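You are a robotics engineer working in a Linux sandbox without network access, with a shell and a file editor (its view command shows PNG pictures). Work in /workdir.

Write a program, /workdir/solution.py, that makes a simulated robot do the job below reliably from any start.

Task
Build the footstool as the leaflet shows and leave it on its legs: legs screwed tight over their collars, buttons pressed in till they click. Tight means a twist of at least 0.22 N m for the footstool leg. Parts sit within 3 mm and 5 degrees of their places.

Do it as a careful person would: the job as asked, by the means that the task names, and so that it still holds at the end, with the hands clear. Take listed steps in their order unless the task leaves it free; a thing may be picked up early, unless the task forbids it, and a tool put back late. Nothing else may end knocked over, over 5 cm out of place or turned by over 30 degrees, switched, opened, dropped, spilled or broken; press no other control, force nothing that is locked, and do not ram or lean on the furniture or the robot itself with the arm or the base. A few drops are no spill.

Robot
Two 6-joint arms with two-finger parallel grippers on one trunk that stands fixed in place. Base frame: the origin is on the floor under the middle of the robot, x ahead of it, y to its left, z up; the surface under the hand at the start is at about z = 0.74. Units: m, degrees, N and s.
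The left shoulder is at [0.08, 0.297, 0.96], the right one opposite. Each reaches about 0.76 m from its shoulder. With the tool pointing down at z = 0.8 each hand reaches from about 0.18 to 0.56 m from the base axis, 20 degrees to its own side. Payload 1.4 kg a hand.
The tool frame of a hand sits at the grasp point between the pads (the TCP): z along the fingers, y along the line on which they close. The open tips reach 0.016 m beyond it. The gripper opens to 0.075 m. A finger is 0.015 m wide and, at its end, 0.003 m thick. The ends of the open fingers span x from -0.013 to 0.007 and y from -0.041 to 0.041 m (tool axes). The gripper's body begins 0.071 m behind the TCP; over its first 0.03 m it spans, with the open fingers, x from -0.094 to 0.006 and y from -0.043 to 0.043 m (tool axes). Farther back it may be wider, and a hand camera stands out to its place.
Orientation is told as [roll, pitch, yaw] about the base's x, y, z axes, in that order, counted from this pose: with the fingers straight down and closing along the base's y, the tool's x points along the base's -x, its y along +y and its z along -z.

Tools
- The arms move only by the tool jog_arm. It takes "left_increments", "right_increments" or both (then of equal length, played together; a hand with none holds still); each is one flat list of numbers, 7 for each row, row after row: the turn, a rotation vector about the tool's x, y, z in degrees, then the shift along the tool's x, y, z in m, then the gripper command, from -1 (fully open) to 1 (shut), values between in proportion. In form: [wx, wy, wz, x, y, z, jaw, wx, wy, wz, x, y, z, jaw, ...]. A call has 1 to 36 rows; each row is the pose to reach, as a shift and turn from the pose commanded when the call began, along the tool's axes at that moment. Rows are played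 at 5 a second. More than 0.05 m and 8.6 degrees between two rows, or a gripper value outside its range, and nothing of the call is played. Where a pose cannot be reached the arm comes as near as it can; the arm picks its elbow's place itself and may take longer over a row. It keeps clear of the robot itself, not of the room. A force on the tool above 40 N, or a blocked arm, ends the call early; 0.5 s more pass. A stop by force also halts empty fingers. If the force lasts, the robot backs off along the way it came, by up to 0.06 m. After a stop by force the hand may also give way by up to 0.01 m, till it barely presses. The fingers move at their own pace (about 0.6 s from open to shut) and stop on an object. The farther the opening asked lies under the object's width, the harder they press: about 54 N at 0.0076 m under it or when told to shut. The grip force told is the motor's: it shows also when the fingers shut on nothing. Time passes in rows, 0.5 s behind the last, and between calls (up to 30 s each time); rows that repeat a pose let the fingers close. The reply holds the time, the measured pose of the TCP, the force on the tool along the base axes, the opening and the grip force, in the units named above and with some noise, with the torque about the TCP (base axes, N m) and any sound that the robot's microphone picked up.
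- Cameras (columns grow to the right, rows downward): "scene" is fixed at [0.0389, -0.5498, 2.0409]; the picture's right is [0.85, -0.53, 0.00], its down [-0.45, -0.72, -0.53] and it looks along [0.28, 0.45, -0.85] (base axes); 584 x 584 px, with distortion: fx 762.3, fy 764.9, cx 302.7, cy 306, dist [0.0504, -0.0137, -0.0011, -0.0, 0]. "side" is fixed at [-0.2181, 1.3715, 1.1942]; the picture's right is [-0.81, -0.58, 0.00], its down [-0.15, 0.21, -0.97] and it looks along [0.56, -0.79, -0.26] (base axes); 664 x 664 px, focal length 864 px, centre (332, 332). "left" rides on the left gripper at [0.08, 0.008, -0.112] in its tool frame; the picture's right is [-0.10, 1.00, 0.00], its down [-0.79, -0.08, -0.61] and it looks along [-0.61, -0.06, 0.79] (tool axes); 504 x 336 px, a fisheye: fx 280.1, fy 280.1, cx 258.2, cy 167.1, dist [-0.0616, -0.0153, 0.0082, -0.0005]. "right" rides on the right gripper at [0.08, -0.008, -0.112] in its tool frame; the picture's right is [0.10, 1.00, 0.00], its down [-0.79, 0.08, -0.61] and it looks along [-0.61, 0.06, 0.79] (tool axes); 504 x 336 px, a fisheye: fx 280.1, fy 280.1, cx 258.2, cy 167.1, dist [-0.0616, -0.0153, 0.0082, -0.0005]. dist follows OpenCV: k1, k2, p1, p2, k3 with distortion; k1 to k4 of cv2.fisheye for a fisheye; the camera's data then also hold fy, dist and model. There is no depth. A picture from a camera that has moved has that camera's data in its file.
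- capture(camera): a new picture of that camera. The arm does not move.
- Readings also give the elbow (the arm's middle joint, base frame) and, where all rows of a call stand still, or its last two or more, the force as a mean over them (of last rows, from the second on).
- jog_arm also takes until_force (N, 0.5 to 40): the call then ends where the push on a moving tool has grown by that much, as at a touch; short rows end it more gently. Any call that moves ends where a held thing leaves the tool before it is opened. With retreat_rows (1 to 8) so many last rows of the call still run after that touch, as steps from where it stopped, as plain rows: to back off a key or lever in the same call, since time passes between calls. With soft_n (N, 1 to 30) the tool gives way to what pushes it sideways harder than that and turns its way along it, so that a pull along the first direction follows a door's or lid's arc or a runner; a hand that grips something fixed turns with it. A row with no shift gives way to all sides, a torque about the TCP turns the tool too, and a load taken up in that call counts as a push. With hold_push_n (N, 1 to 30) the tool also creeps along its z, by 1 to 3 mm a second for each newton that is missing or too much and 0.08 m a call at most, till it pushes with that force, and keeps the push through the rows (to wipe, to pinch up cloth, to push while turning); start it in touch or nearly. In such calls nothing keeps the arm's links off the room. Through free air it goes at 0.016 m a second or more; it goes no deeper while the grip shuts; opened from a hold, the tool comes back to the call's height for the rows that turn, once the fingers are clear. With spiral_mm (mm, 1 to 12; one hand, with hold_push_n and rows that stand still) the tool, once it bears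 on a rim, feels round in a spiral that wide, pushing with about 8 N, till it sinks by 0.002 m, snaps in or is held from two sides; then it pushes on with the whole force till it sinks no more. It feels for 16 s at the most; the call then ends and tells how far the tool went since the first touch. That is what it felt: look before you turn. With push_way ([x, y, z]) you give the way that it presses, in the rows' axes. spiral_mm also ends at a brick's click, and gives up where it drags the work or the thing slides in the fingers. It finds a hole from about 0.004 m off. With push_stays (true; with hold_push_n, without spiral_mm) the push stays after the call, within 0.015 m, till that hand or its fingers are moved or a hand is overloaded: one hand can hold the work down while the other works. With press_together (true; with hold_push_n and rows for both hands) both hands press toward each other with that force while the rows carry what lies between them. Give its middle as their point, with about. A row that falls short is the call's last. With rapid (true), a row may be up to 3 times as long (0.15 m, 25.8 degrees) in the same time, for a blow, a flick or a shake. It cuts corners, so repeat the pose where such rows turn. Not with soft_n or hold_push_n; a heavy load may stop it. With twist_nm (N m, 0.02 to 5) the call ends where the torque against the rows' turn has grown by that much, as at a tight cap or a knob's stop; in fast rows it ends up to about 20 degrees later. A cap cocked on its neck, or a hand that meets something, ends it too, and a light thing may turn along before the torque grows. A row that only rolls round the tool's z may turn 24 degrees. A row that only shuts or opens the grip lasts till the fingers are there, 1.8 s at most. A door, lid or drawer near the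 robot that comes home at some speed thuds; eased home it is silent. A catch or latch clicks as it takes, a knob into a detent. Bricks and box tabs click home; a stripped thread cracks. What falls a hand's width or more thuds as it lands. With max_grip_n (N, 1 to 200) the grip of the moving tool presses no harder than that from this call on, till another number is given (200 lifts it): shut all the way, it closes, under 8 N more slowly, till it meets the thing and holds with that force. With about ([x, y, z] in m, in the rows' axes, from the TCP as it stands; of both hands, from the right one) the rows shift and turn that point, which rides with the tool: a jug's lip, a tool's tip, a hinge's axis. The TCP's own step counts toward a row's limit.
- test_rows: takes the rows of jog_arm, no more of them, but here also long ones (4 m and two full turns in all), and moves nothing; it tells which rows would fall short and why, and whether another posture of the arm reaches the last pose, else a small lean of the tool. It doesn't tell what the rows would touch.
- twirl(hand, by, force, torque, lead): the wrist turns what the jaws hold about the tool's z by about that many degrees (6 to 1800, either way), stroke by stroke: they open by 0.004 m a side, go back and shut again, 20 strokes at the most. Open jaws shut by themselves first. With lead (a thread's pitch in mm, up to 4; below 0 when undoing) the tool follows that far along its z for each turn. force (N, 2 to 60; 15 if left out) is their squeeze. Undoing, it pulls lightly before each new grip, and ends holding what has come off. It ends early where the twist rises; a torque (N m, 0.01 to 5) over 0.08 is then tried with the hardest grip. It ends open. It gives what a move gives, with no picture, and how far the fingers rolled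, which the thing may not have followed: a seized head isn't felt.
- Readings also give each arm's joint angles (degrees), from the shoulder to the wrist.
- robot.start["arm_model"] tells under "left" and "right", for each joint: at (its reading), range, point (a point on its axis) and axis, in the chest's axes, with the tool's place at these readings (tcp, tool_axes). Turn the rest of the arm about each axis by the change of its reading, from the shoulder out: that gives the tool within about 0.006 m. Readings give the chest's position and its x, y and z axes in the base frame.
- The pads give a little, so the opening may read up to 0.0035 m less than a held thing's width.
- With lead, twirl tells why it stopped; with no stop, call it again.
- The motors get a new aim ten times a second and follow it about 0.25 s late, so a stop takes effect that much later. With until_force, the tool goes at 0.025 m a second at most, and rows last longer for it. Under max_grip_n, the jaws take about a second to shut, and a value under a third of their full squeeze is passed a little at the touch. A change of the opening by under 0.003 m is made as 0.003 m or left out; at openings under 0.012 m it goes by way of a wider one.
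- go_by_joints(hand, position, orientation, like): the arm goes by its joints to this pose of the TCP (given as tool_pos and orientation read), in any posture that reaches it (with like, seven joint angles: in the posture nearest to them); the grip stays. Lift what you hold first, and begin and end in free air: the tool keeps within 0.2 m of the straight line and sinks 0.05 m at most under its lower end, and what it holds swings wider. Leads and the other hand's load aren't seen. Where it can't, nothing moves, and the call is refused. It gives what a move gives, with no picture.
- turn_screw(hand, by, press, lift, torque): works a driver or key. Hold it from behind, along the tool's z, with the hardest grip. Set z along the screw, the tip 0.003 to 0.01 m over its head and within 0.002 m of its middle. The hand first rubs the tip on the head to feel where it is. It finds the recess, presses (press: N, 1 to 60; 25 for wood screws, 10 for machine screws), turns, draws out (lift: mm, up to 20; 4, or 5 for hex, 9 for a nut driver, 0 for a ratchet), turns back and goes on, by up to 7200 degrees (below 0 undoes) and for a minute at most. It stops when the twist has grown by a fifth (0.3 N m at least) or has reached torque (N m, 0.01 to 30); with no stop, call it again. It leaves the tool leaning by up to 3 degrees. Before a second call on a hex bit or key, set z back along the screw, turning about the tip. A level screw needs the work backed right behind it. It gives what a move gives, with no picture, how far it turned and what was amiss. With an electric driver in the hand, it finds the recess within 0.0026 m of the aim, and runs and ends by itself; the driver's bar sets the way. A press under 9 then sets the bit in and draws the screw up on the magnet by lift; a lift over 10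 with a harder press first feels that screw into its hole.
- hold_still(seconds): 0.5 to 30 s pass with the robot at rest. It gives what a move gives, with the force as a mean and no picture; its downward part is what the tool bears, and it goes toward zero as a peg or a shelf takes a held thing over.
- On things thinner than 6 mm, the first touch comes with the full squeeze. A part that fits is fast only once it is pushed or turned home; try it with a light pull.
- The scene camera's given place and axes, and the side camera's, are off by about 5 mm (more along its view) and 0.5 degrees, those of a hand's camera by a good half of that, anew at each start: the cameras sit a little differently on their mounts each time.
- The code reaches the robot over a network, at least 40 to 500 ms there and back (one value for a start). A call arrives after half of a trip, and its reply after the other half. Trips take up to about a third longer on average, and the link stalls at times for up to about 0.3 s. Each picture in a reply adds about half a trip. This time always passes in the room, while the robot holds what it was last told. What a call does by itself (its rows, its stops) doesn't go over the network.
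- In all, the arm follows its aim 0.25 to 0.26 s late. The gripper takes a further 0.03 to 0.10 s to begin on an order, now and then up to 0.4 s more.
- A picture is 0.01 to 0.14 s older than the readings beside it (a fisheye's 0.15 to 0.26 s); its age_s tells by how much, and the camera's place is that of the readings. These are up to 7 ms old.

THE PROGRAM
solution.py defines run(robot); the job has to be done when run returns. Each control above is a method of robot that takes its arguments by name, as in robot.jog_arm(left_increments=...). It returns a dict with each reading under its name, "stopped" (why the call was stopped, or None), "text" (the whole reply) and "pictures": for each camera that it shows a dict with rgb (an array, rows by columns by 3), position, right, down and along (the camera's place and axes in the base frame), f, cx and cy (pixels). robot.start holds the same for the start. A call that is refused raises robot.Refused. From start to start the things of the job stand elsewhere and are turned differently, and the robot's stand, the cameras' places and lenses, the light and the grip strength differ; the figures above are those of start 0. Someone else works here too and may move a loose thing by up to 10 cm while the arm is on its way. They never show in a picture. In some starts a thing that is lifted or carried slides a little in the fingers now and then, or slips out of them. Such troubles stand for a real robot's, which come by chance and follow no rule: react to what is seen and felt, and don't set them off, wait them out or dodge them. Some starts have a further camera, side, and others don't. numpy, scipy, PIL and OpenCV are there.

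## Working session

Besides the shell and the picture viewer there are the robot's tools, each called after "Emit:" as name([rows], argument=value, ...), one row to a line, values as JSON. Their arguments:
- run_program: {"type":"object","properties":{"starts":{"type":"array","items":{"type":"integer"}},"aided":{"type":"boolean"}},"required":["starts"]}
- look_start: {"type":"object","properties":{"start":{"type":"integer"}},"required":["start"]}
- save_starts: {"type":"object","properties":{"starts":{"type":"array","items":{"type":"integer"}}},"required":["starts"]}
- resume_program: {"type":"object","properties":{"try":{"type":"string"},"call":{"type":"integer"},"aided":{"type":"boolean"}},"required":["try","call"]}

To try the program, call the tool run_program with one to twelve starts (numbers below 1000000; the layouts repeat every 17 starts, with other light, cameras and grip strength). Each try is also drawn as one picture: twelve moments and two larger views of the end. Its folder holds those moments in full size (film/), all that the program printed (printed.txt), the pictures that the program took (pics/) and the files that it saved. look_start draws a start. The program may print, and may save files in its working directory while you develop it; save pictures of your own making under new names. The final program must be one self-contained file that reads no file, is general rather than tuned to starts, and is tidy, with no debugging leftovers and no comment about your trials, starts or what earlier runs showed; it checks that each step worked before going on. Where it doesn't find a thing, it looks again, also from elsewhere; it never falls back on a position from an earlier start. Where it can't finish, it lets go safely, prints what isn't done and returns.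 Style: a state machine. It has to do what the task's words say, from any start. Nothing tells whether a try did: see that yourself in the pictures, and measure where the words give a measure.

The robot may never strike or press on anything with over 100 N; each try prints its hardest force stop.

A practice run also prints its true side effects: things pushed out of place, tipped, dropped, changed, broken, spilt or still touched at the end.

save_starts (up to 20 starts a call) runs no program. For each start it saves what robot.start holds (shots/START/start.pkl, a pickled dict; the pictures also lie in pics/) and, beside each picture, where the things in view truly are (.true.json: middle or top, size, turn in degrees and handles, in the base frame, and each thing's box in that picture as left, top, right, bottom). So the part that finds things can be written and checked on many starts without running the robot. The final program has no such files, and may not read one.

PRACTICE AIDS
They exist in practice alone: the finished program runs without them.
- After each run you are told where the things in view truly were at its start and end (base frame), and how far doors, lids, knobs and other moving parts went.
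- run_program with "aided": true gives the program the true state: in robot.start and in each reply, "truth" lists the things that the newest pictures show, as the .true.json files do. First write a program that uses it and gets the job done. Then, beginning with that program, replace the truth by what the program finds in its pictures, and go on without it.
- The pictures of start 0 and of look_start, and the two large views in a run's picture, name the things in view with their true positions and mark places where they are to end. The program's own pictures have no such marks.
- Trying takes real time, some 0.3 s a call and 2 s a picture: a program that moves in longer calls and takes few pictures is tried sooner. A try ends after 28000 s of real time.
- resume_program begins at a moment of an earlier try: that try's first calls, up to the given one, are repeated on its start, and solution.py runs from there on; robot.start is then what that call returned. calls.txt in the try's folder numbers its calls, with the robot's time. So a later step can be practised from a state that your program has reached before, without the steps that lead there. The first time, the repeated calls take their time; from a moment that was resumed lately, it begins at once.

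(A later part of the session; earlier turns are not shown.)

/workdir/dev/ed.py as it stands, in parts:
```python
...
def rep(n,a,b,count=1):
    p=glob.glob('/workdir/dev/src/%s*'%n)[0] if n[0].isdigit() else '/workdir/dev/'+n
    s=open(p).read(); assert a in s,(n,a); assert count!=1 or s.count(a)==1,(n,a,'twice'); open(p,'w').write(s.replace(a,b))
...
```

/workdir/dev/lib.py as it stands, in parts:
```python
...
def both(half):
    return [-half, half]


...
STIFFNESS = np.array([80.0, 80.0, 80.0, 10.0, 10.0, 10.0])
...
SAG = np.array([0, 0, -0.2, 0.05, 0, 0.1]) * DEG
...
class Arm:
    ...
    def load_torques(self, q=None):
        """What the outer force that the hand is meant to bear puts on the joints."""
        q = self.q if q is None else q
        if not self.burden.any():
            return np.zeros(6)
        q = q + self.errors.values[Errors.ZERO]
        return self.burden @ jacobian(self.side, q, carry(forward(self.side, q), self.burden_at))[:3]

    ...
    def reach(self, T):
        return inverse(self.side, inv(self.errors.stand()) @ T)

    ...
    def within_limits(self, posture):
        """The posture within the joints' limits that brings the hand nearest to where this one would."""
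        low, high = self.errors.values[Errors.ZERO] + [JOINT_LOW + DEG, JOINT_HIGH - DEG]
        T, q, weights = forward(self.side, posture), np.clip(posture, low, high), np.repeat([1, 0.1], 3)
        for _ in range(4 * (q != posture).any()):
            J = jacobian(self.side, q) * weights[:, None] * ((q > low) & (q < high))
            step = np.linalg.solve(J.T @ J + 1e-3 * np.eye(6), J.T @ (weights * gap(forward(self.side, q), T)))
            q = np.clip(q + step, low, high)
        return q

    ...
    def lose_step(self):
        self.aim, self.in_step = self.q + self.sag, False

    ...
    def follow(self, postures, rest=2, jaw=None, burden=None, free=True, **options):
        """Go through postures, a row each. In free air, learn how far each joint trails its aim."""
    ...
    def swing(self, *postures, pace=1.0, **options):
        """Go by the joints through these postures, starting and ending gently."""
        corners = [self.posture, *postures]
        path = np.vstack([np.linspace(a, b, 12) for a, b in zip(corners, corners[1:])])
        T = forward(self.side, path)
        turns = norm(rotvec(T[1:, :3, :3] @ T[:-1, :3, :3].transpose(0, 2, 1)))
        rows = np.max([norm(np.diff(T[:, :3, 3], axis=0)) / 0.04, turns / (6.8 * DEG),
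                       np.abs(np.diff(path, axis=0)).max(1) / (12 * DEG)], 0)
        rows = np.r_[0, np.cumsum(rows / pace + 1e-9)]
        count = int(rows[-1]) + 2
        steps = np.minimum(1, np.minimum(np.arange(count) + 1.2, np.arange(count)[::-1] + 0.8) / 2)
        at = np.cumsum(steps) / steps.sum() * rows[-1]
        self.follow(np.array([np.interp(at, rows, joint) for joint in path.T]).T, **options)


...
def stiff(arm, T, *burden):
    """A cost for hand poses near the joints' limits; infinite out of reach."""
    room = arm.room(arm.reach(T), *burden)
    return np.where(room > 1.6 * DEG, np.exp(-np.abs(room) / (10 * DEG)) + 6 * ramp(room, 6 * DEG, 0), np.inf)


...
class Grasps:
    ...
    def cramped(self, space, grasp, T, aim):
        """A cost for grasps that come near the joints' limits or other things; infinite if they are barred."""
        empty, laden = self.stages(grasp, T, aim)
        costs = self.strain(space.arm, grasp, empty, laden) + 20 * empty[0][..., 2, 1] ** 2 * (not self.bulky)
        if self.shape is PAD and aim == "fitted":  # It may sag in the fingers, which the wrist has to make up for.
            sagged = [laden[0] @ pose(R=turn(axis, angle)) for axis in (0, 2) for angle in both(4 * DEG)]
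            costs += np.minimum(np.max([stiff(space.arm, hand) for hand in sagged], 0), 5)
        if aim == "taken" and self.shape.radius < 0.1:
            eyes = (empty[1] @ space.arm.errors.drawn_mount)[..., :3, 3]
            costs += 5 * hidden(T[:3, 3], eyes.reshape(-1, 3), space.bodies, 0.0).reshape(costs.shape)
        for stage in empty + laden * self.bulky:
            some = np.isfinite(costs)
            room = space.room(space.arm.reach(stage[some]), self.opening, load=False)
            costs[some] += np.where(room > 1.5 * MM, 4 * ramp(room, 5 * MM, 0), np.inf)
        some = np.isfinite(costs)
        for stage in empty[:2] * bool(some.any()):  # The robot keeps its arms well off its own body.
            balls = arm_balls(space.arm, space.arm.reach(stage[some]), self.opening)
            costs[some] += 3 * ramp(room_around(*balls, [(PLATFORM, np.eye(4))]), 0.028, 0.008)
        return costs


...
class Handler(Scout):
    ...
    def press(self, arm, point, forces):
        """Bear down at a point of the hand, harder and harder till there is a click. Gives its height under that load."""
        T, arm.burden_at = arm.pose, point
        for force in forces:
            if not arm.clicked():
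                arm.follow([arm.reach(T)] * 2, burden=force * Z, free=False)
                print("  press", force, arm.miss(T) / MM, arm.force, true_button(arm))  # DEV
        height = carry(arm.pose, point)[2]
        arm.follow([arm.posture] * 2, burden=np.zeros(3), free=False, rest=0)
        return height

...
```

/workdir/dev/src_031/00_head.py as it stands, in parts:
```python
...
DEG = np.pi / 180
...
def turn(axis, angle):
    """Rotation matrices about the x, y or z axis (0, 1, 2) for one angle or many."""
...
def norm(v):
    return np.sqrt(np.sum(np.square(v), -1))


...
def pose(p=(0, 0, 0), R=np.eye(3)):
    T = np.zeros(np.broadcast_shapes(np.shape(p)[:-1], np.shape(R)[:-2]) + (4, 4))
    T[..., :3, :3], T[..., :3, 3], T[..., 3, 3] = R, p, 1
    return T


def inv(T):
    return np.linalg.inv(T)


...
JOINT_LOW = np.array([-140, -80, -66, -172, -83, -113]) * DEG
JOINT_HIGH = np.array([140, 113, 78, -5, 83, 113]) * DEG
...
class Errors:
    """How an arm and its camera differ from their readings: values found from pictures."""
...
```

```bash
cd /workdir/runs; grep -h -B6 -A1 "^STOP" 031_start39/log.txt | cut -c1-330 | head -40; echo; grep -h "^STOP" 031_start*/log.txt | cut -c1-400 | sed 's/time: [0-9.]*//' | head -40
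```

```text
stroke 209 twist 0.09 [-0.53  2.9  -0.3 ] [-1.74 -4.61 -0.2 ] [-1.2  0.  -2.7] 0.0267
stroke 417 twist 0.07 [-0.39  1.33 -1.64] [-1.01 -2.98 -1.35] [ 0.7  0.  -0.1] 0.0265
stroke 625 twist 0.07 [ 0.43 -1.35 -1.55] [-0.22 -1.05 -1.62] [ 0.3  0.5 -0.4] 0.0262
stroke 833 twist 0.07 [ 0.05  0.15 -0.73] [-0.52 -2.4  -0.54] [-2.8  0.8 -0.2] 0.0265
stroke 1041 twist 0.12 [ 0.73 -0.75  1.79] [ 0.14 -3.49  2.11] [-0.7  0.9 -5.5] 0.0267
stroke 1250 twist 0.05 [-1.19  0.64 -0.31] [-0.9  -5.58  0.57] [0.9 0.3 0.3] 0.0262
STOP ['time: 1382.8', "left joints allow a turn about the tool's z of: [20.0, -60.0]", 'stopped in row 29 (left hand): the torque grew by the amount asked; the commanded pose is now the measured one'] [ -9.01  44.71 -27.61 -14.32  -9.2  -98.51] [  -9.1    43.25  -28.44  -13.43   -8.98 -101.49] [1.1 0.8 1. ]
stroke 1457 twist -0.08 [ 0.9  -0.88  0.8 ] [-0.44 -4.21  0.8 ] [1.1 0.8 1. ] 0.0262
--
stroke 597 twist 0.10 [-0.2   2.1   0.13] [-0.14 -6.18  0.43] [-4.1  0.4 -0.4] 0.0267
 see 763 l [-0.34  0.65  0.05] !col:0.53/-1
stroke 796 twist 0.12 [ 0.79 -1.14  0.54] [1.65 0.79 0.3 ] [-3.4 -1.4 -0.5] 0.0273
stroke 995 twist 0.11 [-0.29  0.39  0.02] [ 1.62 -0.77  0.16] [-3.  -1.  -0.5] 0.0273
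stroke 1194 twist 0.08 [0.42 0.06 0.24] [ 1.52 -1.24  0.1 ] [-2.  -0.2 -0.1] 0.0267
stroke 1393 twist 0.09 [-0.05 -0.54  0.44] [ 1.16 -1.44  0.56] [-4.3 -0.5 -0.3] 0.027
STOP ['time: 1599.3', "left joints allow a turn about the tool's z of: [230.0, -10.0]", 'stopped in row 4 (left hand): the torque grew by the amount asked; the commanded pose is now the measured one'] [ -1.1   12.42  21.2  -29.83  18.7   97.59] [  2.38   7.47  27.51 -46.8  -11.75 -41.35] [-1.6  1.6  0.5]
stroke 1396 twist -0.04 [-0.02 -1.19 -0.26] [ 0.93 -1.11 -0.04] [-1.6  1.6  0.5] 0.0273
 see 788 l [-0.01 -0.27  0.1 ] !col:0.25/-1
 see 802 l [-0.05 -0.31 -0.22] !sla:0.66/139
tighten 0.01 [0.09 0.07 0.07 0.06 0.07 0.05 0.09 0.09] leg height 0.6
STOP ['time: 1635.7', "left joints allow a turn about the tool's z of: [220.0, -20.0]", 'stopped in row 5 (left hand): the torque grew by the amount asked; the commanded pose is now the measured one'] [ -0.91  11.34  23.02 -33.92  18.48  87.4 ] [  2.86   7.56  28.15 -47.5  -11.8  -41.8 ] [0.  1.6 1.5]
stroke 1409 twist -0.21 [-0.75 -0.23 -0.86] [-0.52 -0.13 -1.15] [0.  1.6 1.5] 0.0273
--
stroke 397 twist 0.08 [ 1.19  0.59 -0.19] [-1.01 -0.53  0.07] [-1.8  1.5 -0.1] 0.0273
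stroke 596 twist 0.08 [0.19 0.42 0.93] [ 0.44 -1.01  1.13] [-2.2  1.3  0.1] 0.027
stroke 795 twist 0.06 [ 0.74 -0.03 -0.47] [ 0.89 -0.55 -0.11] [-2.6  2.6  0.3] 0.027
stroke 994 twist 0.09 [ 1.18  0.87 -0.22] [ 0.21 -1.48  0.16] [-1.8  1.  -0.2] 0.0273
stroke 1194 twist 0.12 [ 0.65 -0.24  0.66] [ 1.2  -0.97  0.62] [-2.   0.4 -0.4] 0.0265
stroke 1393 twist 0.08 [ 0.29  1.3  -0.22] [ 0.34 -1.31  0.3 ] [-2.3  0.4  0. ] 0.027
STOP ['time: 1947.4', "left joints allow a turn about the tool's z of: [190.0, -50.0]", 'stopped in row 11 (left hand): the torque grew by the amount asked; the commanded pose is now the measured one'] [-46.7    4.82  29.64 -43.09  15.78  58.9 ] [-42.76   4.42  29.94 -46.65 -11.96 -40.33] [-0.8 -0.2 -0.1]
stroke 1435 twist -0.23 [1.14 0.31 0.84] [ 0.6  -1.25  1.01] [-0.8 -0.2 -0.1] 0.027
--
  nudge [-13.11  -6.39  12.03]
  nudge [-6.77 -0.83 10.38]
  nudge [-6.18 -0.92  9.93]
  nudge [-6.23 -0.34  9.14]
  nudge [-6.23  0.45  8.77]
  feel [ 6.28 -1.35  2.88] [-2.   6.  -0.2] 
STOP ['time: 2206.7', 'left hand out of reach, approached as far as the arm can: row 2 (row 2: joint 4 at its end (1 is at the shoulder); short by 0.003 m and 0.0 degrees)', "left joints allow a turn about the tool's z of: [0.0, -40.0]"] [-43.1   65.59 -69.3   -1.    41.49  73.51] [-45.58  54.99 -50.18 -11.92  39.69  74.94] [-1.
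slats: the left arm was stopped: out of reach

STOP ['', "left joints allow a turn about the tool's z of: [20.0, -210.0]", 'stopped in row 28 (left hand): the torque grew by the amount asked; the commanded pose is now the measured one'] [-19.69  45.41 -29.08 -15.79 -11.8  -93.48] [ -19.57   44.12  -29.88  -13.27  -11.23 -104.99] [1.  0.2 0.5]
STOP ['', "right joints allow a turn about the tool's z of: [210.0, -20.0]", 'stopped in row 6 (right hand): the torque grew by the amount asked; the commanded pose is now the measured one'] [ 35.91  29.29  -3.02 -28.11  19.88  86.  ] [ 38.56  25.56   3.58 -43.07 -10.11 -39.2 ] [-1.4  1.6 -1.9]
STOP ['', "right joints allow a turn about the tool's z of: [220.0, -20.0]", 'stopped in row 4 (right hand): the torque grew by the amount asked; the commanded pose is now the measured one'] [ 36.08  30.41  -4.3  -25.11  19.19  94.4 ] [ 38.95  25.76   4.42 -44.14 -10.16 -39.65] [-0.4  0.  -1.7]
STOP ['', "right joints allow a turn about the tool's z of: [10.0, -230.0]", 'stopped in row 22 (right hand): the torque grew by the amount asked; the commanded pose is now the measured one'] [  62.51   25.29    2.21  -24.39  -16.07 -103.81] [  62.39   26.29    1.23  -23.71  -15.5  -105.59] [-0.5 -0.2  0.3]
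STOP ['', "left joints allow a turn about the tool's z of: [230.0, -10.0]", 'stopped in row 4 (left hand): the torque grew by the amount asked; the commanded pose is now the measured one'] [-14.84  11.98  21.05 -29.62  15.67 100.7 ] [-10.8    6.82  27.64 -48.32 -13.53 -37.63] [-1.2  0.9 -0.1]
STOP ['', "left joints allow a turn about the tool's z of: [210.0, -30.0]", 'stopped in row 6 (left hand): the held thing left the tool; the commanded pose is now the measured one'] [-25.13  39.47  -7.81 -40.18 -27.82  87.2 ] [ -26.09   21.06   17.85 -103.23  -58.37   77.51] [-0.1 -0.1 -0.1]
STOP ['', "left hand out of reach, approached as far as the arm can: row 3 (row 3: the arm would meet the robot's body; short by 0.005 m and 0.0 degrees)", "left joints allow a turn about the tool's z of: [40.0, -160.0]"] [-45.58  30.7   26.83 -40.68 -22.09 -33.68] [-47.34  33.85  29.59 -46.42 -23.2  -32.25] [-0.3 -0.5  0.8]
STOP ['', "left hand out of reach, approached as far as the arm can: row 4 (row 4: the arm would meet the robot's body; short by 0.006 m and 0.0 degrees)", "left joints allow a turn about the tool's z of: [40.0, -160.0]"] [-45.59  30.71  27.59 -41.83 -22.29 -33.81] [-47.08  33.5   29.7  -46.19 -23.17 -31.89] [ 1.1  0.6 -0.1]
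STOP ['', "left hand out of reach, approached as far as the arm can: row 5 (row 5: the arm would meet the robot's body; short by 0.006 m and 0.0 degrees)", "left joints allow a turn about the tool's z of: [30.0, -160.0]"] [-46.1   31.48  27.7  -42.58 -22.29 -33.27] [-47.54  33.89  28.89 -45.72 -22.91 -31.84] [0.6 1.5 1.1]
STOP ['', "left hand out of reach, approached as far as the arm can: row 5 (row 5: the arm would meet the robot's body; short by 0.004 m and 0.0 degrees)", "left joints allow a turn about the tool's z of: [30.0, -160.0]"] [-46.71  32.4   27.81 -43.52 -22.09 -33.03] [-47.25  33.51  29.18 -45.78 -22.91 -32.04] [1.1 0.6 2.7]
STOP ['', "left hand out of reach, approached as far as the arm can: row 4 (row 4: the arm would meet the robot's body; short by 0.004 m and 0.0 degrees)", "left joints allow a turn about the tool's z of: [30.0, -160.0]"] [-46.29  31.28  27.29 -41.99 -22.01 -33.19] [-47.68  34.    29.16 -46.22 -22.95 -31.91] [-0.2  1.1  1.7]
STOP ['', "left hand out of reach, approached as far as the arm can: row 5 (row 5: the arm would meet the robot's body; short by 0.005 m and 0.0 degrees)", "left joints allow a turn about the tool's z of: [30.0, -160.0]"] [-46.57  31.42  27.61 -42.78 -22.07 -33.1 ] [-47.67  33.75  28.84 -45.72 -23.22 -31.92] [1.  0.4 1.9]
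STOP ['', "left hand out of reach, approached as far as the arm can: row 5 (row 5: the arm would meet the robot's body; short by 0.004 m and 0.0 degrees)", "left joints allow a turn about the tool's z of: [30.0, -160.0]"] [-46.6   32.    27.38 -42.91 -22.31 -33.38] [-47.25  33.66  29.23 -46.06 -23.11 -32.11] [0.1 0.9 2.6]
STOP ['', "left hand out of reach, approached as far as the arm can: row 6 (row 6: the arm would meet the robot's body; short by 0.006 m and 0.0 degrees)", "left joints allow a turn about the tool's z of: [30.0, -160.0]"] [-46.91  32.22  27.82 -43.92 -22.2  -33.  ] [-47.77  34.02  28.78 -45.81 -23.02 -31.9 ] [1.1 0.9 0.5]
STOP ['', "left hand out of reach, approached as far as the arm can: row 5 (row 5: the arm would meet the robot's body; short by 0.004 m and 0.0 degrees)", "left joints allow a turn about the tool's z of: [30.0, -160.0]"] [-46.49  31.54  27.65 -42.81 -22.28 -33.39] [-47.64  33.72  29.   -45.78 -22.91 -32.03] [0.  1.  1.3]
STOP ['', "left joints allow a turn about the tool's z of: [220.0, -20.0]", 'stopped in row 6 (left hand): the torque grew by the amount asked; the commanded pose is now the measured one'] [-22.62  41.49 -22.71 -19.6   18.    90.18] [-19.92  36.83 -13.1  -36.8  -11.76 -37.5 ] [-3.3  2.9 -1.4]
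STOP ['', "left joints allow a turn about the tool's z of: [80.0, -10.0]", 'stopped in row 4 (left hand): the torque grew by the amount asked; the commanded pose is now the measured one'] [-22.29  42.3  -24.32 -17.22  17.57  95.1 ] [-19.86  37.02 -13.49 -36.63 -11.9  -37.54] [-1.5  1.6 -1.8]
STOP ['', "right joints allow a turn about the tool's z of: [210.0, -30.0]", 'stopped in row 8 (right hand): the torque grew by the amount asked; the commanded pose is now the measured one'] [ 40.07  22.83   6.74 -33.19  18.08  76.39] [ 43.22  20.01  11.49 -44.47 -10.92 -38.68] [-0.7 -0.3 -1. ]
STOP ['', "right joints allow a turn about the tool's z of: [230.0, -10.0]", 'stopped in row 3 (right hand): the torque grew by the amount asked; the commanded pose is now the measured one'] [ 40.35  26.61   2.   -23.39  17.29 102.3 ] [ 42.84  20.03  12.48 -46.03 -11.32 -38.87] [-2.6 -1.1 -1.1]
STOP ['', "left joints allow a turn about the tool's z of: [130.0, -110.0]", 'stopped in row 5 (left hand): the held thing left the tool; the commanded pose is now the measured one'] [-33.93  28.88 -10.   -31.1    7.5    7.2 ] [-12.94  -2.82  32.03 -54.31   3.35  10.37] [ 1.2 -1.4 -0.1]
STOP ['', "left joints allow a turn about the tool's z of: [190.0, -60.0]", 'stopped in row 11 (left hand): the torque grew by the amount asked; the commanded pose is now the measured one'] [-14.9    5.5   28.9  -44.72  15.13  55.4 ] [-11.02   6.11  28.45 -46.76 -12.65 -41.1 ] [-0.1  0.9  0.5]
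STOP ['', "right joints allow a turn about the tool's z of: [230.0, -10.0]", 'stopped in row 4 (right hand): the torque grew by the amount asked; the commanded pose is now the measured one'] [ 64.19  25.79   1.59 -23.8   18.38  99.72] [ 67.82  19.69   9.49 -44.05 -10.2  -38.3 ] [-1.3 -2.  -0.7]
STOP ['', "right joints allow a turn about the tool's z of: [50.0, -20.0]", 'stopped in row 5 (right hand): the torque grew by the amount asked; the commanded pose is now the measured one'] [ 46.28  48.19 -35.79 -15.9    7.09  87.69] [ 43.87  49.12 -34.48 -24.07  -9.55 -36.85] [-0.5 -0.5  0.8]
STOP ['', "left joints allow a turn about the tool's z of: [120.0, -110.0]", 'stopped in row 19 (left hand): the torque grew by the amount asked; the commanded pose is now the measured one'] [ -7.91  47.39 -32.12 -21.33   0.49   1.6 ] [ -9.9   45.51 -31.26 -17.4   -8.54 -52.45] [-0.3  0.9  2.5]
STOP ['', "right joints allow a turn about the tool's z of: [230.0, -10.0]", 'stopped in row 4 (right hand): the torque grew by the amount asked; the commanded pose is now the measured one'] [ 62.63  37.8  -18.69 -20.39  15.1   99.01] [ 64.58  32.63  -9.   -40.55 -14.74 -37.77] [-1.9 -4.  -1.6]
STOP ['', "left joints allow a turn about the tool's z of: [230.0, -10.0]", 'stopped in row 4 (left hand): the torque grew by the amount asked; the commanded pose is now the measured one'] [ -2.22  12.92  20.33 -25.99  17.49 100.28] [  0.65   6.46  27.65 -44.8  -11.96 -37.27] [-0.3  1.2  0.1]
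STOP ['', "left joints allow a turn about the tool's z of: [180.0, -50.0]", 'stopped in row 10 (left hand): the held thing left the tool; the commanded pose is now the measured one'] [-41.14  40.9  -41.34 -18.84  23.8   58.69] [-41.07  39.73 -42.17 -18.1   24.63  58.26] [ 0.1 -0.3 -0.9]
STOP ['', "left joints allow a turn about the tool's z of: [70.0, -20.0]", 'stopped in row 4 (left hand): the torque grew by the amount asked; the commanded pose is now the measured one'] [ 16.9   43.49 -25.74 -14.42  11.32  92.71] [ 14.42  44.67 -25.15 -23.15  -4.55 -35.8 ] [-0.4  0.4  0.7]
STOP ['', "left joints allow a turn about the tool's z of: [150.0, -90.0]", 'stopped in row 17 (left hand): the torque grew by the amount asked; the commanded pose is now the measured one'] [ 16.5   43.85 -24.8  -25.36   5.68  25.52] [ 14.54  44.87 -24.16 -24.07  -5.02 -36.79] [-1.5  0.3 -0.3]
STOP ['', "left joints allow a turn about the tool's z of: [70.0, -20.0]", 'stopped in row 4 (left hand): the torque grew by the amount asked; the commanded pose is now the measured one'] [-12.96  43.61 -25.69 -14.7   10.9   92.91] [-15.64  44.86 -25.27 -23.02  -4.85 -35.72] [-0.4  0.1  0.6]
STOP ['', "left joints allow a turn about the tool's z of: [190.0, -50.0]", 'stopped in row 11 (left hand): the torque grew by the amount asked; the commanded pose is now the measured one'] [ 21.23   6.78  28.13 -41.08  16.68  56.82] [ 24.97   5.95  29.07 -45.73 -10.39 -40.28] [-0.1 -0.1  2. ]
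STOP ['', "left joints allow a turn about the tool's z of: [190.0, -50.0]", 'stopped in row 11 (left hand): the torque grew by the amount asked; the commanded pose is now the measured one'] [-24.36   6.91  27.4  -40.2   17.2   60.4 ] [-20.51   6.3   28.6  -45.81 -10.76 -39.41] [0.1 0.1 1.1]
STOP ['', "left joints allow a turn about the tool's z of: [10.0, -60.0]", 'stopped in row 28 (left hand): the torque grew by the amount asked; the commanded pose is now the measured one'] [  14.24   44.82  -27.97  -13.28  -10.17 -100.67] [  14.43   43.42  -28.95  -11.71   -8.55 -104.98] [ 0.9  1.1 -0.1]
STOP ['', "left joints allow a turn about the tool's z of: [230.0, -10.0]", 'stopped in row 4 (left hand): the torque grew by the amount asked; the commanded pose is now the measured one'] [ 21.28  12.63  20.9  -29.63  18.69  95.28] [ 25.14   7.72  27.15 -45.99 -11.04 -40.04] [-0.3 -0.6  0. ]
STOP ['', "left joints allow a turn about the tool's z of: [230.0, -10.0]", 'stopped in row 4 (left hand): the torque grew by the amount asked; the commanded pose is now the measured one'] [ 22.02  13.61  20.8  -29.11  17.91  99.12] [ 25.28   8.01  28.04 -47.42 -11.29 -40.  ] [-1.   1.2 -0.6]
STOP ['', "left joints allow a turn about the tool's z of: [190.0, -60.0]", 'stopped in row 13 (left hand): the torque grew by the amount asked; the commanded pose is now the measured one'] [-23.21   6.19  28.47 -42.72  15.02  54.49] [-19.62   5.97  29.12 -46.1  -12.08 -39.92] [-1.   2.1  1. ]
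STOP ['', "left joints allow a turn about the tool's z of: [120.0, -110.0]", 'heard: snap', 'stops so far: 1', 'stopped in row 6 (left hand): the arm was blocked (hand on something outside); the commanded pose is now the measured one'] [ -8.38  28.77  -5.22 -74.99   6.71   3.9 ] [ -8.77  32.6   -1.98 -64.45   6.15   4.36] [-1.  -0.7  1.2]
STOP ['', "left joints allow a turn about the tool's z of: [120.0, -110.0]", 'stops so far: 2', 'stopped in row 5 (left hand): the arm was blocked (hand on something outside); the commanded pose is now the measured one'] [ -8.35  29.    -5.41 -75.1    7.28   3.7 ] [ -8.67  34.53  -0.49 -57.49   6.24   4.22] [1.1 0.5 1.3]
STOP ['', "left joints allow a turn about the tool's z of: [120.0, -110.0]", 'stops so far: 3', 'stopped in row 5 (left hand): the arm was blocked (hand on something outside); the commanded pose is now the measured one'] [ -8.34  29.27  -5.73 -75.21   6.3    4.11] [ -8.53  34.67  -0.61 -57.85   5.29   4.44] [0.2 0.4 1.8]
STOP ['', "left joints allow a turn about the tool's z of: [120.0, -110.0]", 'stops so far: 4', 'stopped in row 6 (left hand): the arm was blocked (hand on something outside); the commanded pose is now the measured one'] [ -8.28  29.71  -5.97 -75.68   6.28   3.78] [ -8.5   34.9   -0.8  -58.17   5.5    4.1 ] [-0.1 -0.2  1.6]
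```

```bash
cd /workdir/runs; for k in 39 42; do grep -n "^STOP" 031_start$k/log.txt | grep -v "torque grew" | grep -v "left the tool" | sed -e 's/"[a-z]* joints allow[^"]*"//' -e 's/, approached as far as the arm can//' -e 's/(1 is at the shoulder)//' | cut -c1-290 | head -12; done
```

```text
640:STOP ['time: 2206.7', 'left hand out of reach: row 2 (row 2: joint 4 at its end ; short by 0.003 m and 0.0 degrees)', ] [-43.1   65.59 -69.3   -1.    41.49  73.51] [-45.58  54.99 -50.18 -11.92  39.69  74.94] [-1.   5.4 -0.5]
1327:STOP ['time: 4150.2', 'left hand out of reach: row 4 (row 4: joint 4 at its end ; short by 0.003 m and 1.0 degrees)', ] [ -35.11   32.97  -21.7    -2.89   20.18 -100.31] [-35.52  33.94 -20.71  -5.68  21.12 -99.55] [-4.2  1.8  0.6]
603:STOP ['time: 1732.9', , 'stops so far: 1', 'stopped in row 30 (left hand): the arm was blocked; the commanded pose is now the measured one'] [  -5.68   -2.38   38.21 -100.28  -27.27   56.74] [  -5.33   -6.     34.34 -120.21  -33.94   61.19] [ 0.9 -0.7 -7.7]
606:STOP ['time: 1738.3', , 'stops so far: 3', 'stopped in row 6 (left hand): the arm was blocked; the commanded pose is now the measured one'] [ -5.69  -2.77  36.8  -89.39 -25.38  55.71] [  -5.51   -7.56   31.49 -101.88  -32.58   59.58] [-1.8 -0.7 -2.1]
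625:STOP ['time: 1803.6', , 'stops so far: 4', 'stopped in row 30 (left hand): the arm was blocked; the commanded pose is now the measured one'] [ -7.94  -3.88  38.49 -96.1  -22.21  56.41] [  -7.54   -8.16   33.77 -118.14  -29.01   60.92] [ 0.2 -0.5 -8.7]
628:STOP ['time: 1809.0', , 'stops so far: 6', 'stopped in row 6 (left hand): the arm was blocked; the commanded pose is now the measured one'] [ -7.65  -4.89  36.84 -86.08 -19.97  56.61] [ -7.81  -9.95  31.03 -99.28 -26.57  60.36] [-2.2  0.  -3.3]
662:STOP ['time: 1935.6', , 'stops so far: 7', 'stopped in row 30 (left hand): the arm was blocked; the commanded pose is now the measured one'] [-21.38  17.39   8.89 -66.61 -15.08 -23.01] [-21.16  11.41   5.28 -80.66 -11.56 -27.64] [ 0.8 -0.1 -8.2]
665:STOP ['time: 1940.5', , 'stops so far: 8', 'stopped in row 6 (left hand): the arm was blocked; the commanded pose is now the measured one'] [-21.4   17.62   6.35 -58.34 -16.4  -21.3 ] [-21.51  11.57   1.8  -67.23 -12.67 -24.47] [-7.   4.2 14.3]
681:STOP ['time: 2006.2', , 'stops so far: 9', 'stopped in row 30 (left hand): the arm was blocked; the commanded pose is now the measured one'] [-21.81  18.9    4.48 -61.51 -13.31 -24.29] [-21.69  13.57   1.17 -72.83  -9.66 -28.17] [-0.9  0.3 -6.6]
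695:STOP ['time: 2070.7', , 'stops so far: 10', 'stopped in row 10 (left hand): the arm was blocked; the commanded pose is now the measured one'] [-13.73   9.31  20.13 -61.4   18.4   31.31] [-13.52   3.19  14.97 -71.28  16.19  34.71] [ 0.1  0.3 -7.5]
716:STOP ['time: 2133.5', , 'stops so far: 11', 'stopped in row 30 (left hand): the arm was blocked; the commanded pose is now the measured one'] [-22.33  22.64  -4.66 -52.47 -11.41 -24.79] [-22.13  17.38  -7.54 -62.55  -7.12 -28.49] [-0.3 -0.8 -6.8]
863:STOP ['time: 2554.8', "left hand out of reach: row 3 (row 3: the arm would meet the robot's body; short by 0.008 m and 1.0 degrees)", , 'stops so far: 11'] [ 71.19  34.12  44.02 -96.28 -66.79  12.01] [  71.8    36.26   45.66 -100.85  -65.66   14.49] [-0.2  0.   1.4]
866:STOP ['time: 2559.0', "left hand out of reach: row 1 (row 1: the arm would meet the robot's body; short by 0.012 m and 0.0 degrees)", , 'stops so far: 11'] [ 71.02  34.19  44.06 -96.61 -66.88  11.52] [ 70.58  22.52  42.82 -85.72 -67.22  12.05] [ 0.2  1.4 -1.2]
869:STOP ['time: 2563.2', "left hand out of reach: row 1 (row 1: the arm would meet the robot's body; short by 0.013 m and 1.0 degrees)", , 'stops so far: 11'] [ 70.89  34.09  44.33 -96.88 -67.04  11.51] [ 70.43  22.4   42.96 -85.91 -67.33  12.04] [-0.8  2.5 -0.4]
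```

```bash
cd /workdir/dev; python - <<'E'
from ed import *
# I
rep('40','''        """Go by the joints through these postures, starting and ending gently."""
''','''        """Go by the joints through these postures, starting and ending gently."""
        if np.abs(self.sag).max() > 1.3 * DEG and norm(self.burden) < 1:  # No joint trails a known aim that far.
            self.sag = SAG.copy()
            self.lose_step()
''')
# H
rep('40','''        low, high = self.errors.values[Errors.ZERO] + [JOINT_LOW + DEG, JOINT_HIGH - DEG]
''','''        zero = self.errors.values[Errors.ZERO]
        give = self.load_torques(posture - zero) / STIFFNESS
        low, high = zero + [JOINT_LOW + DEG + np.maximum(give, 0), JOINT_HIGH - DEG + np.minimum(give, 0)]
''')
rep('60','''            sagged = [laden[0] @ pose(R=turn(axis, angle)) for axis in (0, 2) for angle in both(4 * DEG)]
            costs += np.minimum(np.max([stiff(space.arm, hand) for hand in sagged], 0), 5)
''','''            sagged = [laden[0] @ pose(R=turn(axis, angle)) for axis in range(3) for angle in both(4.5 * DEG)]
            centres = inv(grasp.shut)[..., :3, 3]
            costs += np.minimum(np.max([stiff(space.arm, hand, self.weight, centres) for hand in sagged], 0), 9)
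''')
# D
rep('60','''                arm.follow([arm.reach(T)] * 2, burden=force * Z, free=False)
''','''                with suppress(Trouble):  # A hand that bears hard on something may count as blocked.
                    arm.follow([arm.reach(T)] * 2, burden=force * Z, free=False)
''')
E
grep -n "def turn\|def both\|def inv\|def ramp\|def grid\|def lean\|def heading\|def shifted\|def moved" -A3 src/00_head.py | head -70; cat ed.py; cat jobs.py | head -60
```

```text
36:def turn(axis, angle):
37-    """Rotation matrices about the x, y or z axis (0, 1, 2) for one angle or many."""
38-    c, s = np.cos(angle), np.sin(angle)
39-    i, j = (axis + 1) % 3, (axis + 2) % 3
--
90:def inv(T):
91-    return np.linalg.inv(T)
92-
93-
--
99:def shifted(T, by):
100-    return pose(T[..., :3, 3] + by, T[..., :3, :3])
101-
102-
103:def moved(T, twist):
104-    """The pose shifted by twist[:3] and turned about its own origin by twist[3:]."""
105-    return pose(T[:3, 3] + twist[:3], rot(twist[3:]) @ T[:3, :3])
106-
--
120:def heading(T):
121-    return np.arctan2(T[1, 0], T[0, 0])
122-
123-
124:def lean(T):
125-    return np.arccos(np.clip(T[..., 2, 2], -1, 1))
126-
127-
--
165:def inverse(side, T):
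166-    """Elbow-up joint angles for one hand pose or many; NaN where it is too far."""
167-    R = T[..., :3, :3]
168-    w = T[..., :3, 3] - R @ LINKS[5] - ROOT[side]
import glob
def rep(n,a,b,count=1):
    p=glob.glob('/workdir/dev/src/%s*'%n)[0] if n[0].isdigit() else '/workdir/dev/'+n
    s=open(p).read(); assert a in s,(n,a); assert count!=1 or s.count(a)==1,(n,a,'twice'); open(p,'w').write(s.replace(a,b))
def cut(n,a,b,new):
    p=glob.glob('/workdir/dev/src/%s*'%n)[0] if n[0].isdigit() else '/workdir/dev/'+n
    s=open(p).read(); i=s.index(a); j=s.index(b,i+1) if b else len(s); open(p,'w').write(s[:i]+new+s[j:])
# post-survey jobs of all 17 layouts
import sys,os; sys.path.insert(0,'/workdir/dev')
os.chdir('/tmp')
exec(open('/workdir/dev/lib.py').read()); exec(open('/workdir/dev/t_dev.py').read()); print=builtins.print
def job_of(k,legs=False):
    j=load('/workdir/dev/jobs/%d.pkl'%k); w=j.world
    w.fixtures[1:]=[obstacle(prism(s.corners,TABLE,TABLE+.3,Z+.3*X)) for s,_ in w.fixtures[1:]]
    if legs:
        for sh in (COLLAR,LEG):
            for p,s in zip(w.of(sh),SEATS[sh]): w.put(p,j.frame,j.frame.pose@s,SEATED); p.fast=True
        w.unite(j.frame,STOOL)
    return j
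def plan_view(j,extra=(),hands=(),z=330):
    im=np.full((int(.85*z),int(1.45*z),3),255,np.uint8)
    def px(P): return np.int32(np.c_[(.9-P[:,1])*z,(.88-P[:,0])*z])
    def body(sh,T,c,t=1):
        for s in sh.solids: cv2.polylines(im,[cv2.convexHull(px(carry(T,s.corners)))],True,c,t)
    cv2.polylines(im,[cv2.convexHull(px(j.world.table.corners))],True,(200,150,100))
    for sh,T in j.world.bodies()+j.world.fixtures: body(sh,T,(0,0,0) if sh not in (FRAME,LEG,COLLAR) else (170,170,170))
    for sh,T,c in extra: body(sh,T,c)
    for T,c in hands: cv2.arrowedLine(im,*map(tuple,px(carry(T,[.166*Z,0*Z]))),c,2,tipLength=.2); cv2.circle(im,tuple(px(carry(T,[[-.08,0,.112]]))[0]),3,c,-1)
    for r in ROOT.values(): cv2.circle(im,tuple(px(r[None])[0]),6,(0,0,0))
    return im
def sheet(ims,cols=4):
    ims=list(ims)
    while len(ims)%cols: ims.append(ims[0]*0)
    cv2.imwrite('/workdir/view/a.png',np.vstack([np.hstack(ims[i:i+cols]) for i in range(0,len(ims),cols)]))
```

```bash
cd /workdir/runs; grep -h -A1 "eased" 031_start*/log.txt 030_start*/log.txt| grep -v "^--" | cut -c1-60 | awk '/eased/{if(p)print p" ok"; p=$0; next} {if(p){print p, ($1=="STOP"?"STOP":"ok"); p=""}}' | tr -d '[]' | sort -k2 -n | awk '{print $2,$3,$4,$5}' | awk '$1>58 || $4=="STOP"' | column -c 200 | head -50; sed -n 595,612p 031_start42/log.txt | cut -c1-150
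```

```text
  nudge [  1.8   -1.73 -25.5 ]
  nudge [ -0.8   -0.54 -25.54]
grasp miss [ 0.45  0.82 -1.25]
grip 0.0251 59.2
lifted [-3.76  2.61 38.74  0.23  0.37 -0.22] [ -5.3   2.7 -13.6] 0.0251 0.0251
 see 1088 l [ 0.88 -1.08  0.87] sto:0.98/2
seen [-0.88  1.3  39.52 -0.31  0.2  -0.21]
  eased [89.63 61.66 24.31]
STOP ['time: 1732.9', "left joints allow a turn about the tool's z of: [180.0, -60.0]", 'stops so far: 1', 'stopped in row 30 (left hand): the arm was
turn_over: the left arm was stopped: stopped in row 30 (left hand): the arm was blocked; the commanded pose is now the measured one
=== turn_over call 1090 t 1734 cpu 81
STOP ['time: 1738.3', "left joints allow a turn about the tool's z of: [180.0, -60.0]", 'stops so far: 3', 'stopped in row 6 (left hand): the arm was 
 see 1097 l [-0.18  0.47 -0.3 ] sto:0.98/1
  eased [ 46.11  68.18 -37.84]
put down [ 3.24 -2.08  1.24 -0.23 -0.06 -0.25] [ 1.4 -0.6 -2.6]
let down 14 [-0.69 -1.75  0.39 -0.19 -0.28 -0.24] [ 2.6 -0.8 -1.4]
 see 1110 l [-0.49  0.62 -0.48] 
released [-1.29 -0.53  0.08 -0.21 -0.04 -0.26] bash: column: command not found
```

```bash
cd /workdir/runs; grep -h -A1 "eased" 031_start*/log.txt | grep -v "^--" | cut -c1-60 | awk '/eased/{if(p)print p" ok"; p=$0; next} {if(p){print p, ($1=="STOP"?"STOP":"ok"); p=""}}' | tr -d '[]' | sort -k2 -n | awk '{printf "%d/%d/%d %s\n", $2,$3,$4,$5}' | awk -F/ '$1>56 || /STOP/' | paste -sd' ' | fold -w 200; sed -n 1087,1092p 031_start42/calls.txt | cut -c1-200
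```

```text
46/53/-62 STOP 57/36/-2 ok 58/56/13 ok 58/56/13 ok 58/39/11 ok 59/56/14 ok 59/52/19 ok 59/49/0 ok 59/49/0 ok 59/75/-14 ok 59/60/8 ok 60/96/-24 ok 61/65/-34 ok 63/131/88 ok 63/119/66 ok 64/39/0 ok 64/7
0/26 ok 65/62/11 ok 65/40/-4 ok 67/97/-15 ok 69/60/-29 STOP 70/39/13 ok 71/167/8 ok 76/338/100 ok 76/340/150 ok 76/84/-65 ok 77/60/21 ok 77/261/202 ok 80/96/3 ok 82/424/194 ok 83/436/178 ok 86/207/40 
ok 86/166/91 ok 86/41/-3 ok 87/92/88 ok 87/100/-11 STOP 89/61/24 STOP 91/46/-49 ok 92/66/23 STOP 92/97/-17 STOP 93/38/0 ok 93/48/-51 ok 94/109/6 ok 95/110/3 ok 96/117/14 ok 96/115/13 ok 97/114/11 ok 9
8/106/3 ok 98/96/-4 ok 101/103/4 ok 102/105/7 STOP 103/85/-6 ok 156/127/25 STOP 170/72/35 STOP 171/83/44 STOP 171/80/43 STOP 172/69/33 STOP 173/79/41 STOP 173/75/33 STOP 175/76/34 STOP
1087 1725.0 s hold_still
1088 1725.1 s capture
1089 1732.9 s jog_arm
1090 1734.0 s hold_still
1091 1735.3 s jog_arm
1092 1736.1 s go_by_joints
```

```bash
cd /workdir/dev; grep -n "^def cone" -A10 src/05_parts.py; grep -n "^class Shape" -A45 src/05_parts.py; grep -n "^BUTTON\|^SLAT\|^RACK" -A4 src/05_parts.py; grep -n "^class Part" -A25 src/20_belief.py
```

```text
42:def cone(low, high, r_low, r_high, at=(0, 0, 0)):
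43-    round_ = ring(20)
44-    return Solid(np.vstack([round_ * r_low + low * Z, round_ * r_high + high * Z]) + at,
45-                 np.vstack([round_ + Z * (r_low - r_high) / (high - low), Z, -Z]))
46-
47-
48-def edge(points, face, other_face, rounding=0.0):
49-    """Points of an edge, a row each: place, the normals of the two faces, radius of rounding."""
50-    points = np.asarray(points, float)
51-    return np.hstack([points, np.broadcast_to(face, points.shape),
52-                      np.broadcast_to(other_face, points.shape), np.full((len(points), 1), rounding)])
76:class Shape:
77-    """What a kind of part looks like and what room it takes."""
78-
79-    def __init__(self, name, colour, solids, edges, holes=(), taper=None, blurred=None):
80-        self.name, self.colour, self.solids, self.edges = name, colour, solids, np.vstack(edges)
81-        self.holes = np.array(holes, float).reshape(-1, 3)
82-        self.taper, self.blurred = taper, blurred
83-        self.corners = np.vstack([solid.corners for solid in solids])
84-        self.radius = norm(self.corners).max()
85-        self.foot = self.corners[:, 2].min() * Z
86-        self.skin = self.skin_points()
87-
88-    def skin_points(self):
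89-        """A few points along the edges and sides, to stand for the part while it is carried."""
90-        P, a, b, rounding = np.split(self.edges, [3, 6, 9], 1)
91-        P = P + (a + b) * rounding
92-        if self.taper:
93-            low, high, r_low, r_high = self.taper
94-            return np.vstack(np.linspace(ring(8) * r_low + low * Z, ring(8) * r_high + high * Z, 6))
95-        return P[::3]
96-
97-    def hull(self):
98-        """The convex body within the shape's rounded edges."""
99-        P, a, b, rounding = np.split(self.edges, [3, 6, 9], 1)
100-        ways = unit(np.array([a, b, a + b]))
101-        return Solid(np.vstack(P + ways * rounding), np.unique(np.vstack(ways), axis=0))
102-
103-    def distance(self, P):
104-        return np.min([solid.distance(P) for solid in self.solids], 0)
105-
106-    def outline(self, eye):
107-        """The edge points that face an eye, the way across each edge, and which lie on the contour."""
108-        # Where a disc's side is only a few pixels wide, the disc looks thinner than it is.
109-        thin = self.blurred and norm(eye[:2]) / norm(eye) ** 2 < 3.0
110-        P, a, b, rounding = np.split(np.vstack(self.blurred) if thin else self.edges, [3, 6, 9], 1)
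111-        sight = unit(eye - P)
112-        front_a, front_b = np.sum(a * sight, 1), np.sum(b * sight, 1)
113-        contour = (front_a > 0) != (front_b > 0)
114-        crease = (np.minimum(front_a, front_b) > 0.2) & (rounding[:, 0] < 1.5 * MM)
115-        out = unit(cross(cross(a, b), sight))
116-        out *= np.sign(np.sum(out * (a + b), 1))[:, None]
117-        shown = contour | crease
118-        P = P + np.where(contour[:, None], out, unit(a + b)) * rounding
119-        P, out, contour = P[shown], out[shown], contour[shown]
120-        if self.taper:
121-            low, high, r_low, r_high = self.taper
200:SLAT = slab("slat", "wood", 0.02, 0.08, 0.0055, 1.2 * MM)
201-PAD = pad_shape()
202:RACK = slab("button rack", "walnut", 0.0512, 0.0997, 0.009, 1.2 * MM)
203-COLLAR = Shape("collar", "brass", [cone(-0.004, 0.004, 0.021, 0.021)],
204-               [rim(0.0211, 0.004, Z), rim(0.0211, -0.004, -Z)],
205-               blurred=[rim(0.0211, 0.004, Z), rim(0.0211, 0.004, -Z)])
206-LEG = Shape("leg", "wood", [cone(-0.065, 0.065, 0.02, 0.0125)],
--
209:BUTTON = Shape("button", "yellow", [cone(-0.004, 0.004, 0.013, 0.013), cone(-0.018, 0, 0.003, 0.003)],
210-               [rim(0.0122, 0.0027, Z, 40, 0.00075), rim(0.012, -0.0027, -Z, 40, 0.00075)],
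211-               blurred=[rim(0.0111, 0.0, Z, 40, 0.002), rim(0.0109, -0.002, -Z, 40, 0.002)])
212-SEATS = {COLLAR: pose(BOLTS - 0.004 * Z, rx(np.pi)),
213-         LEG: pose(BOLTS - 0.073 * Z, rx(np.pi)),
```

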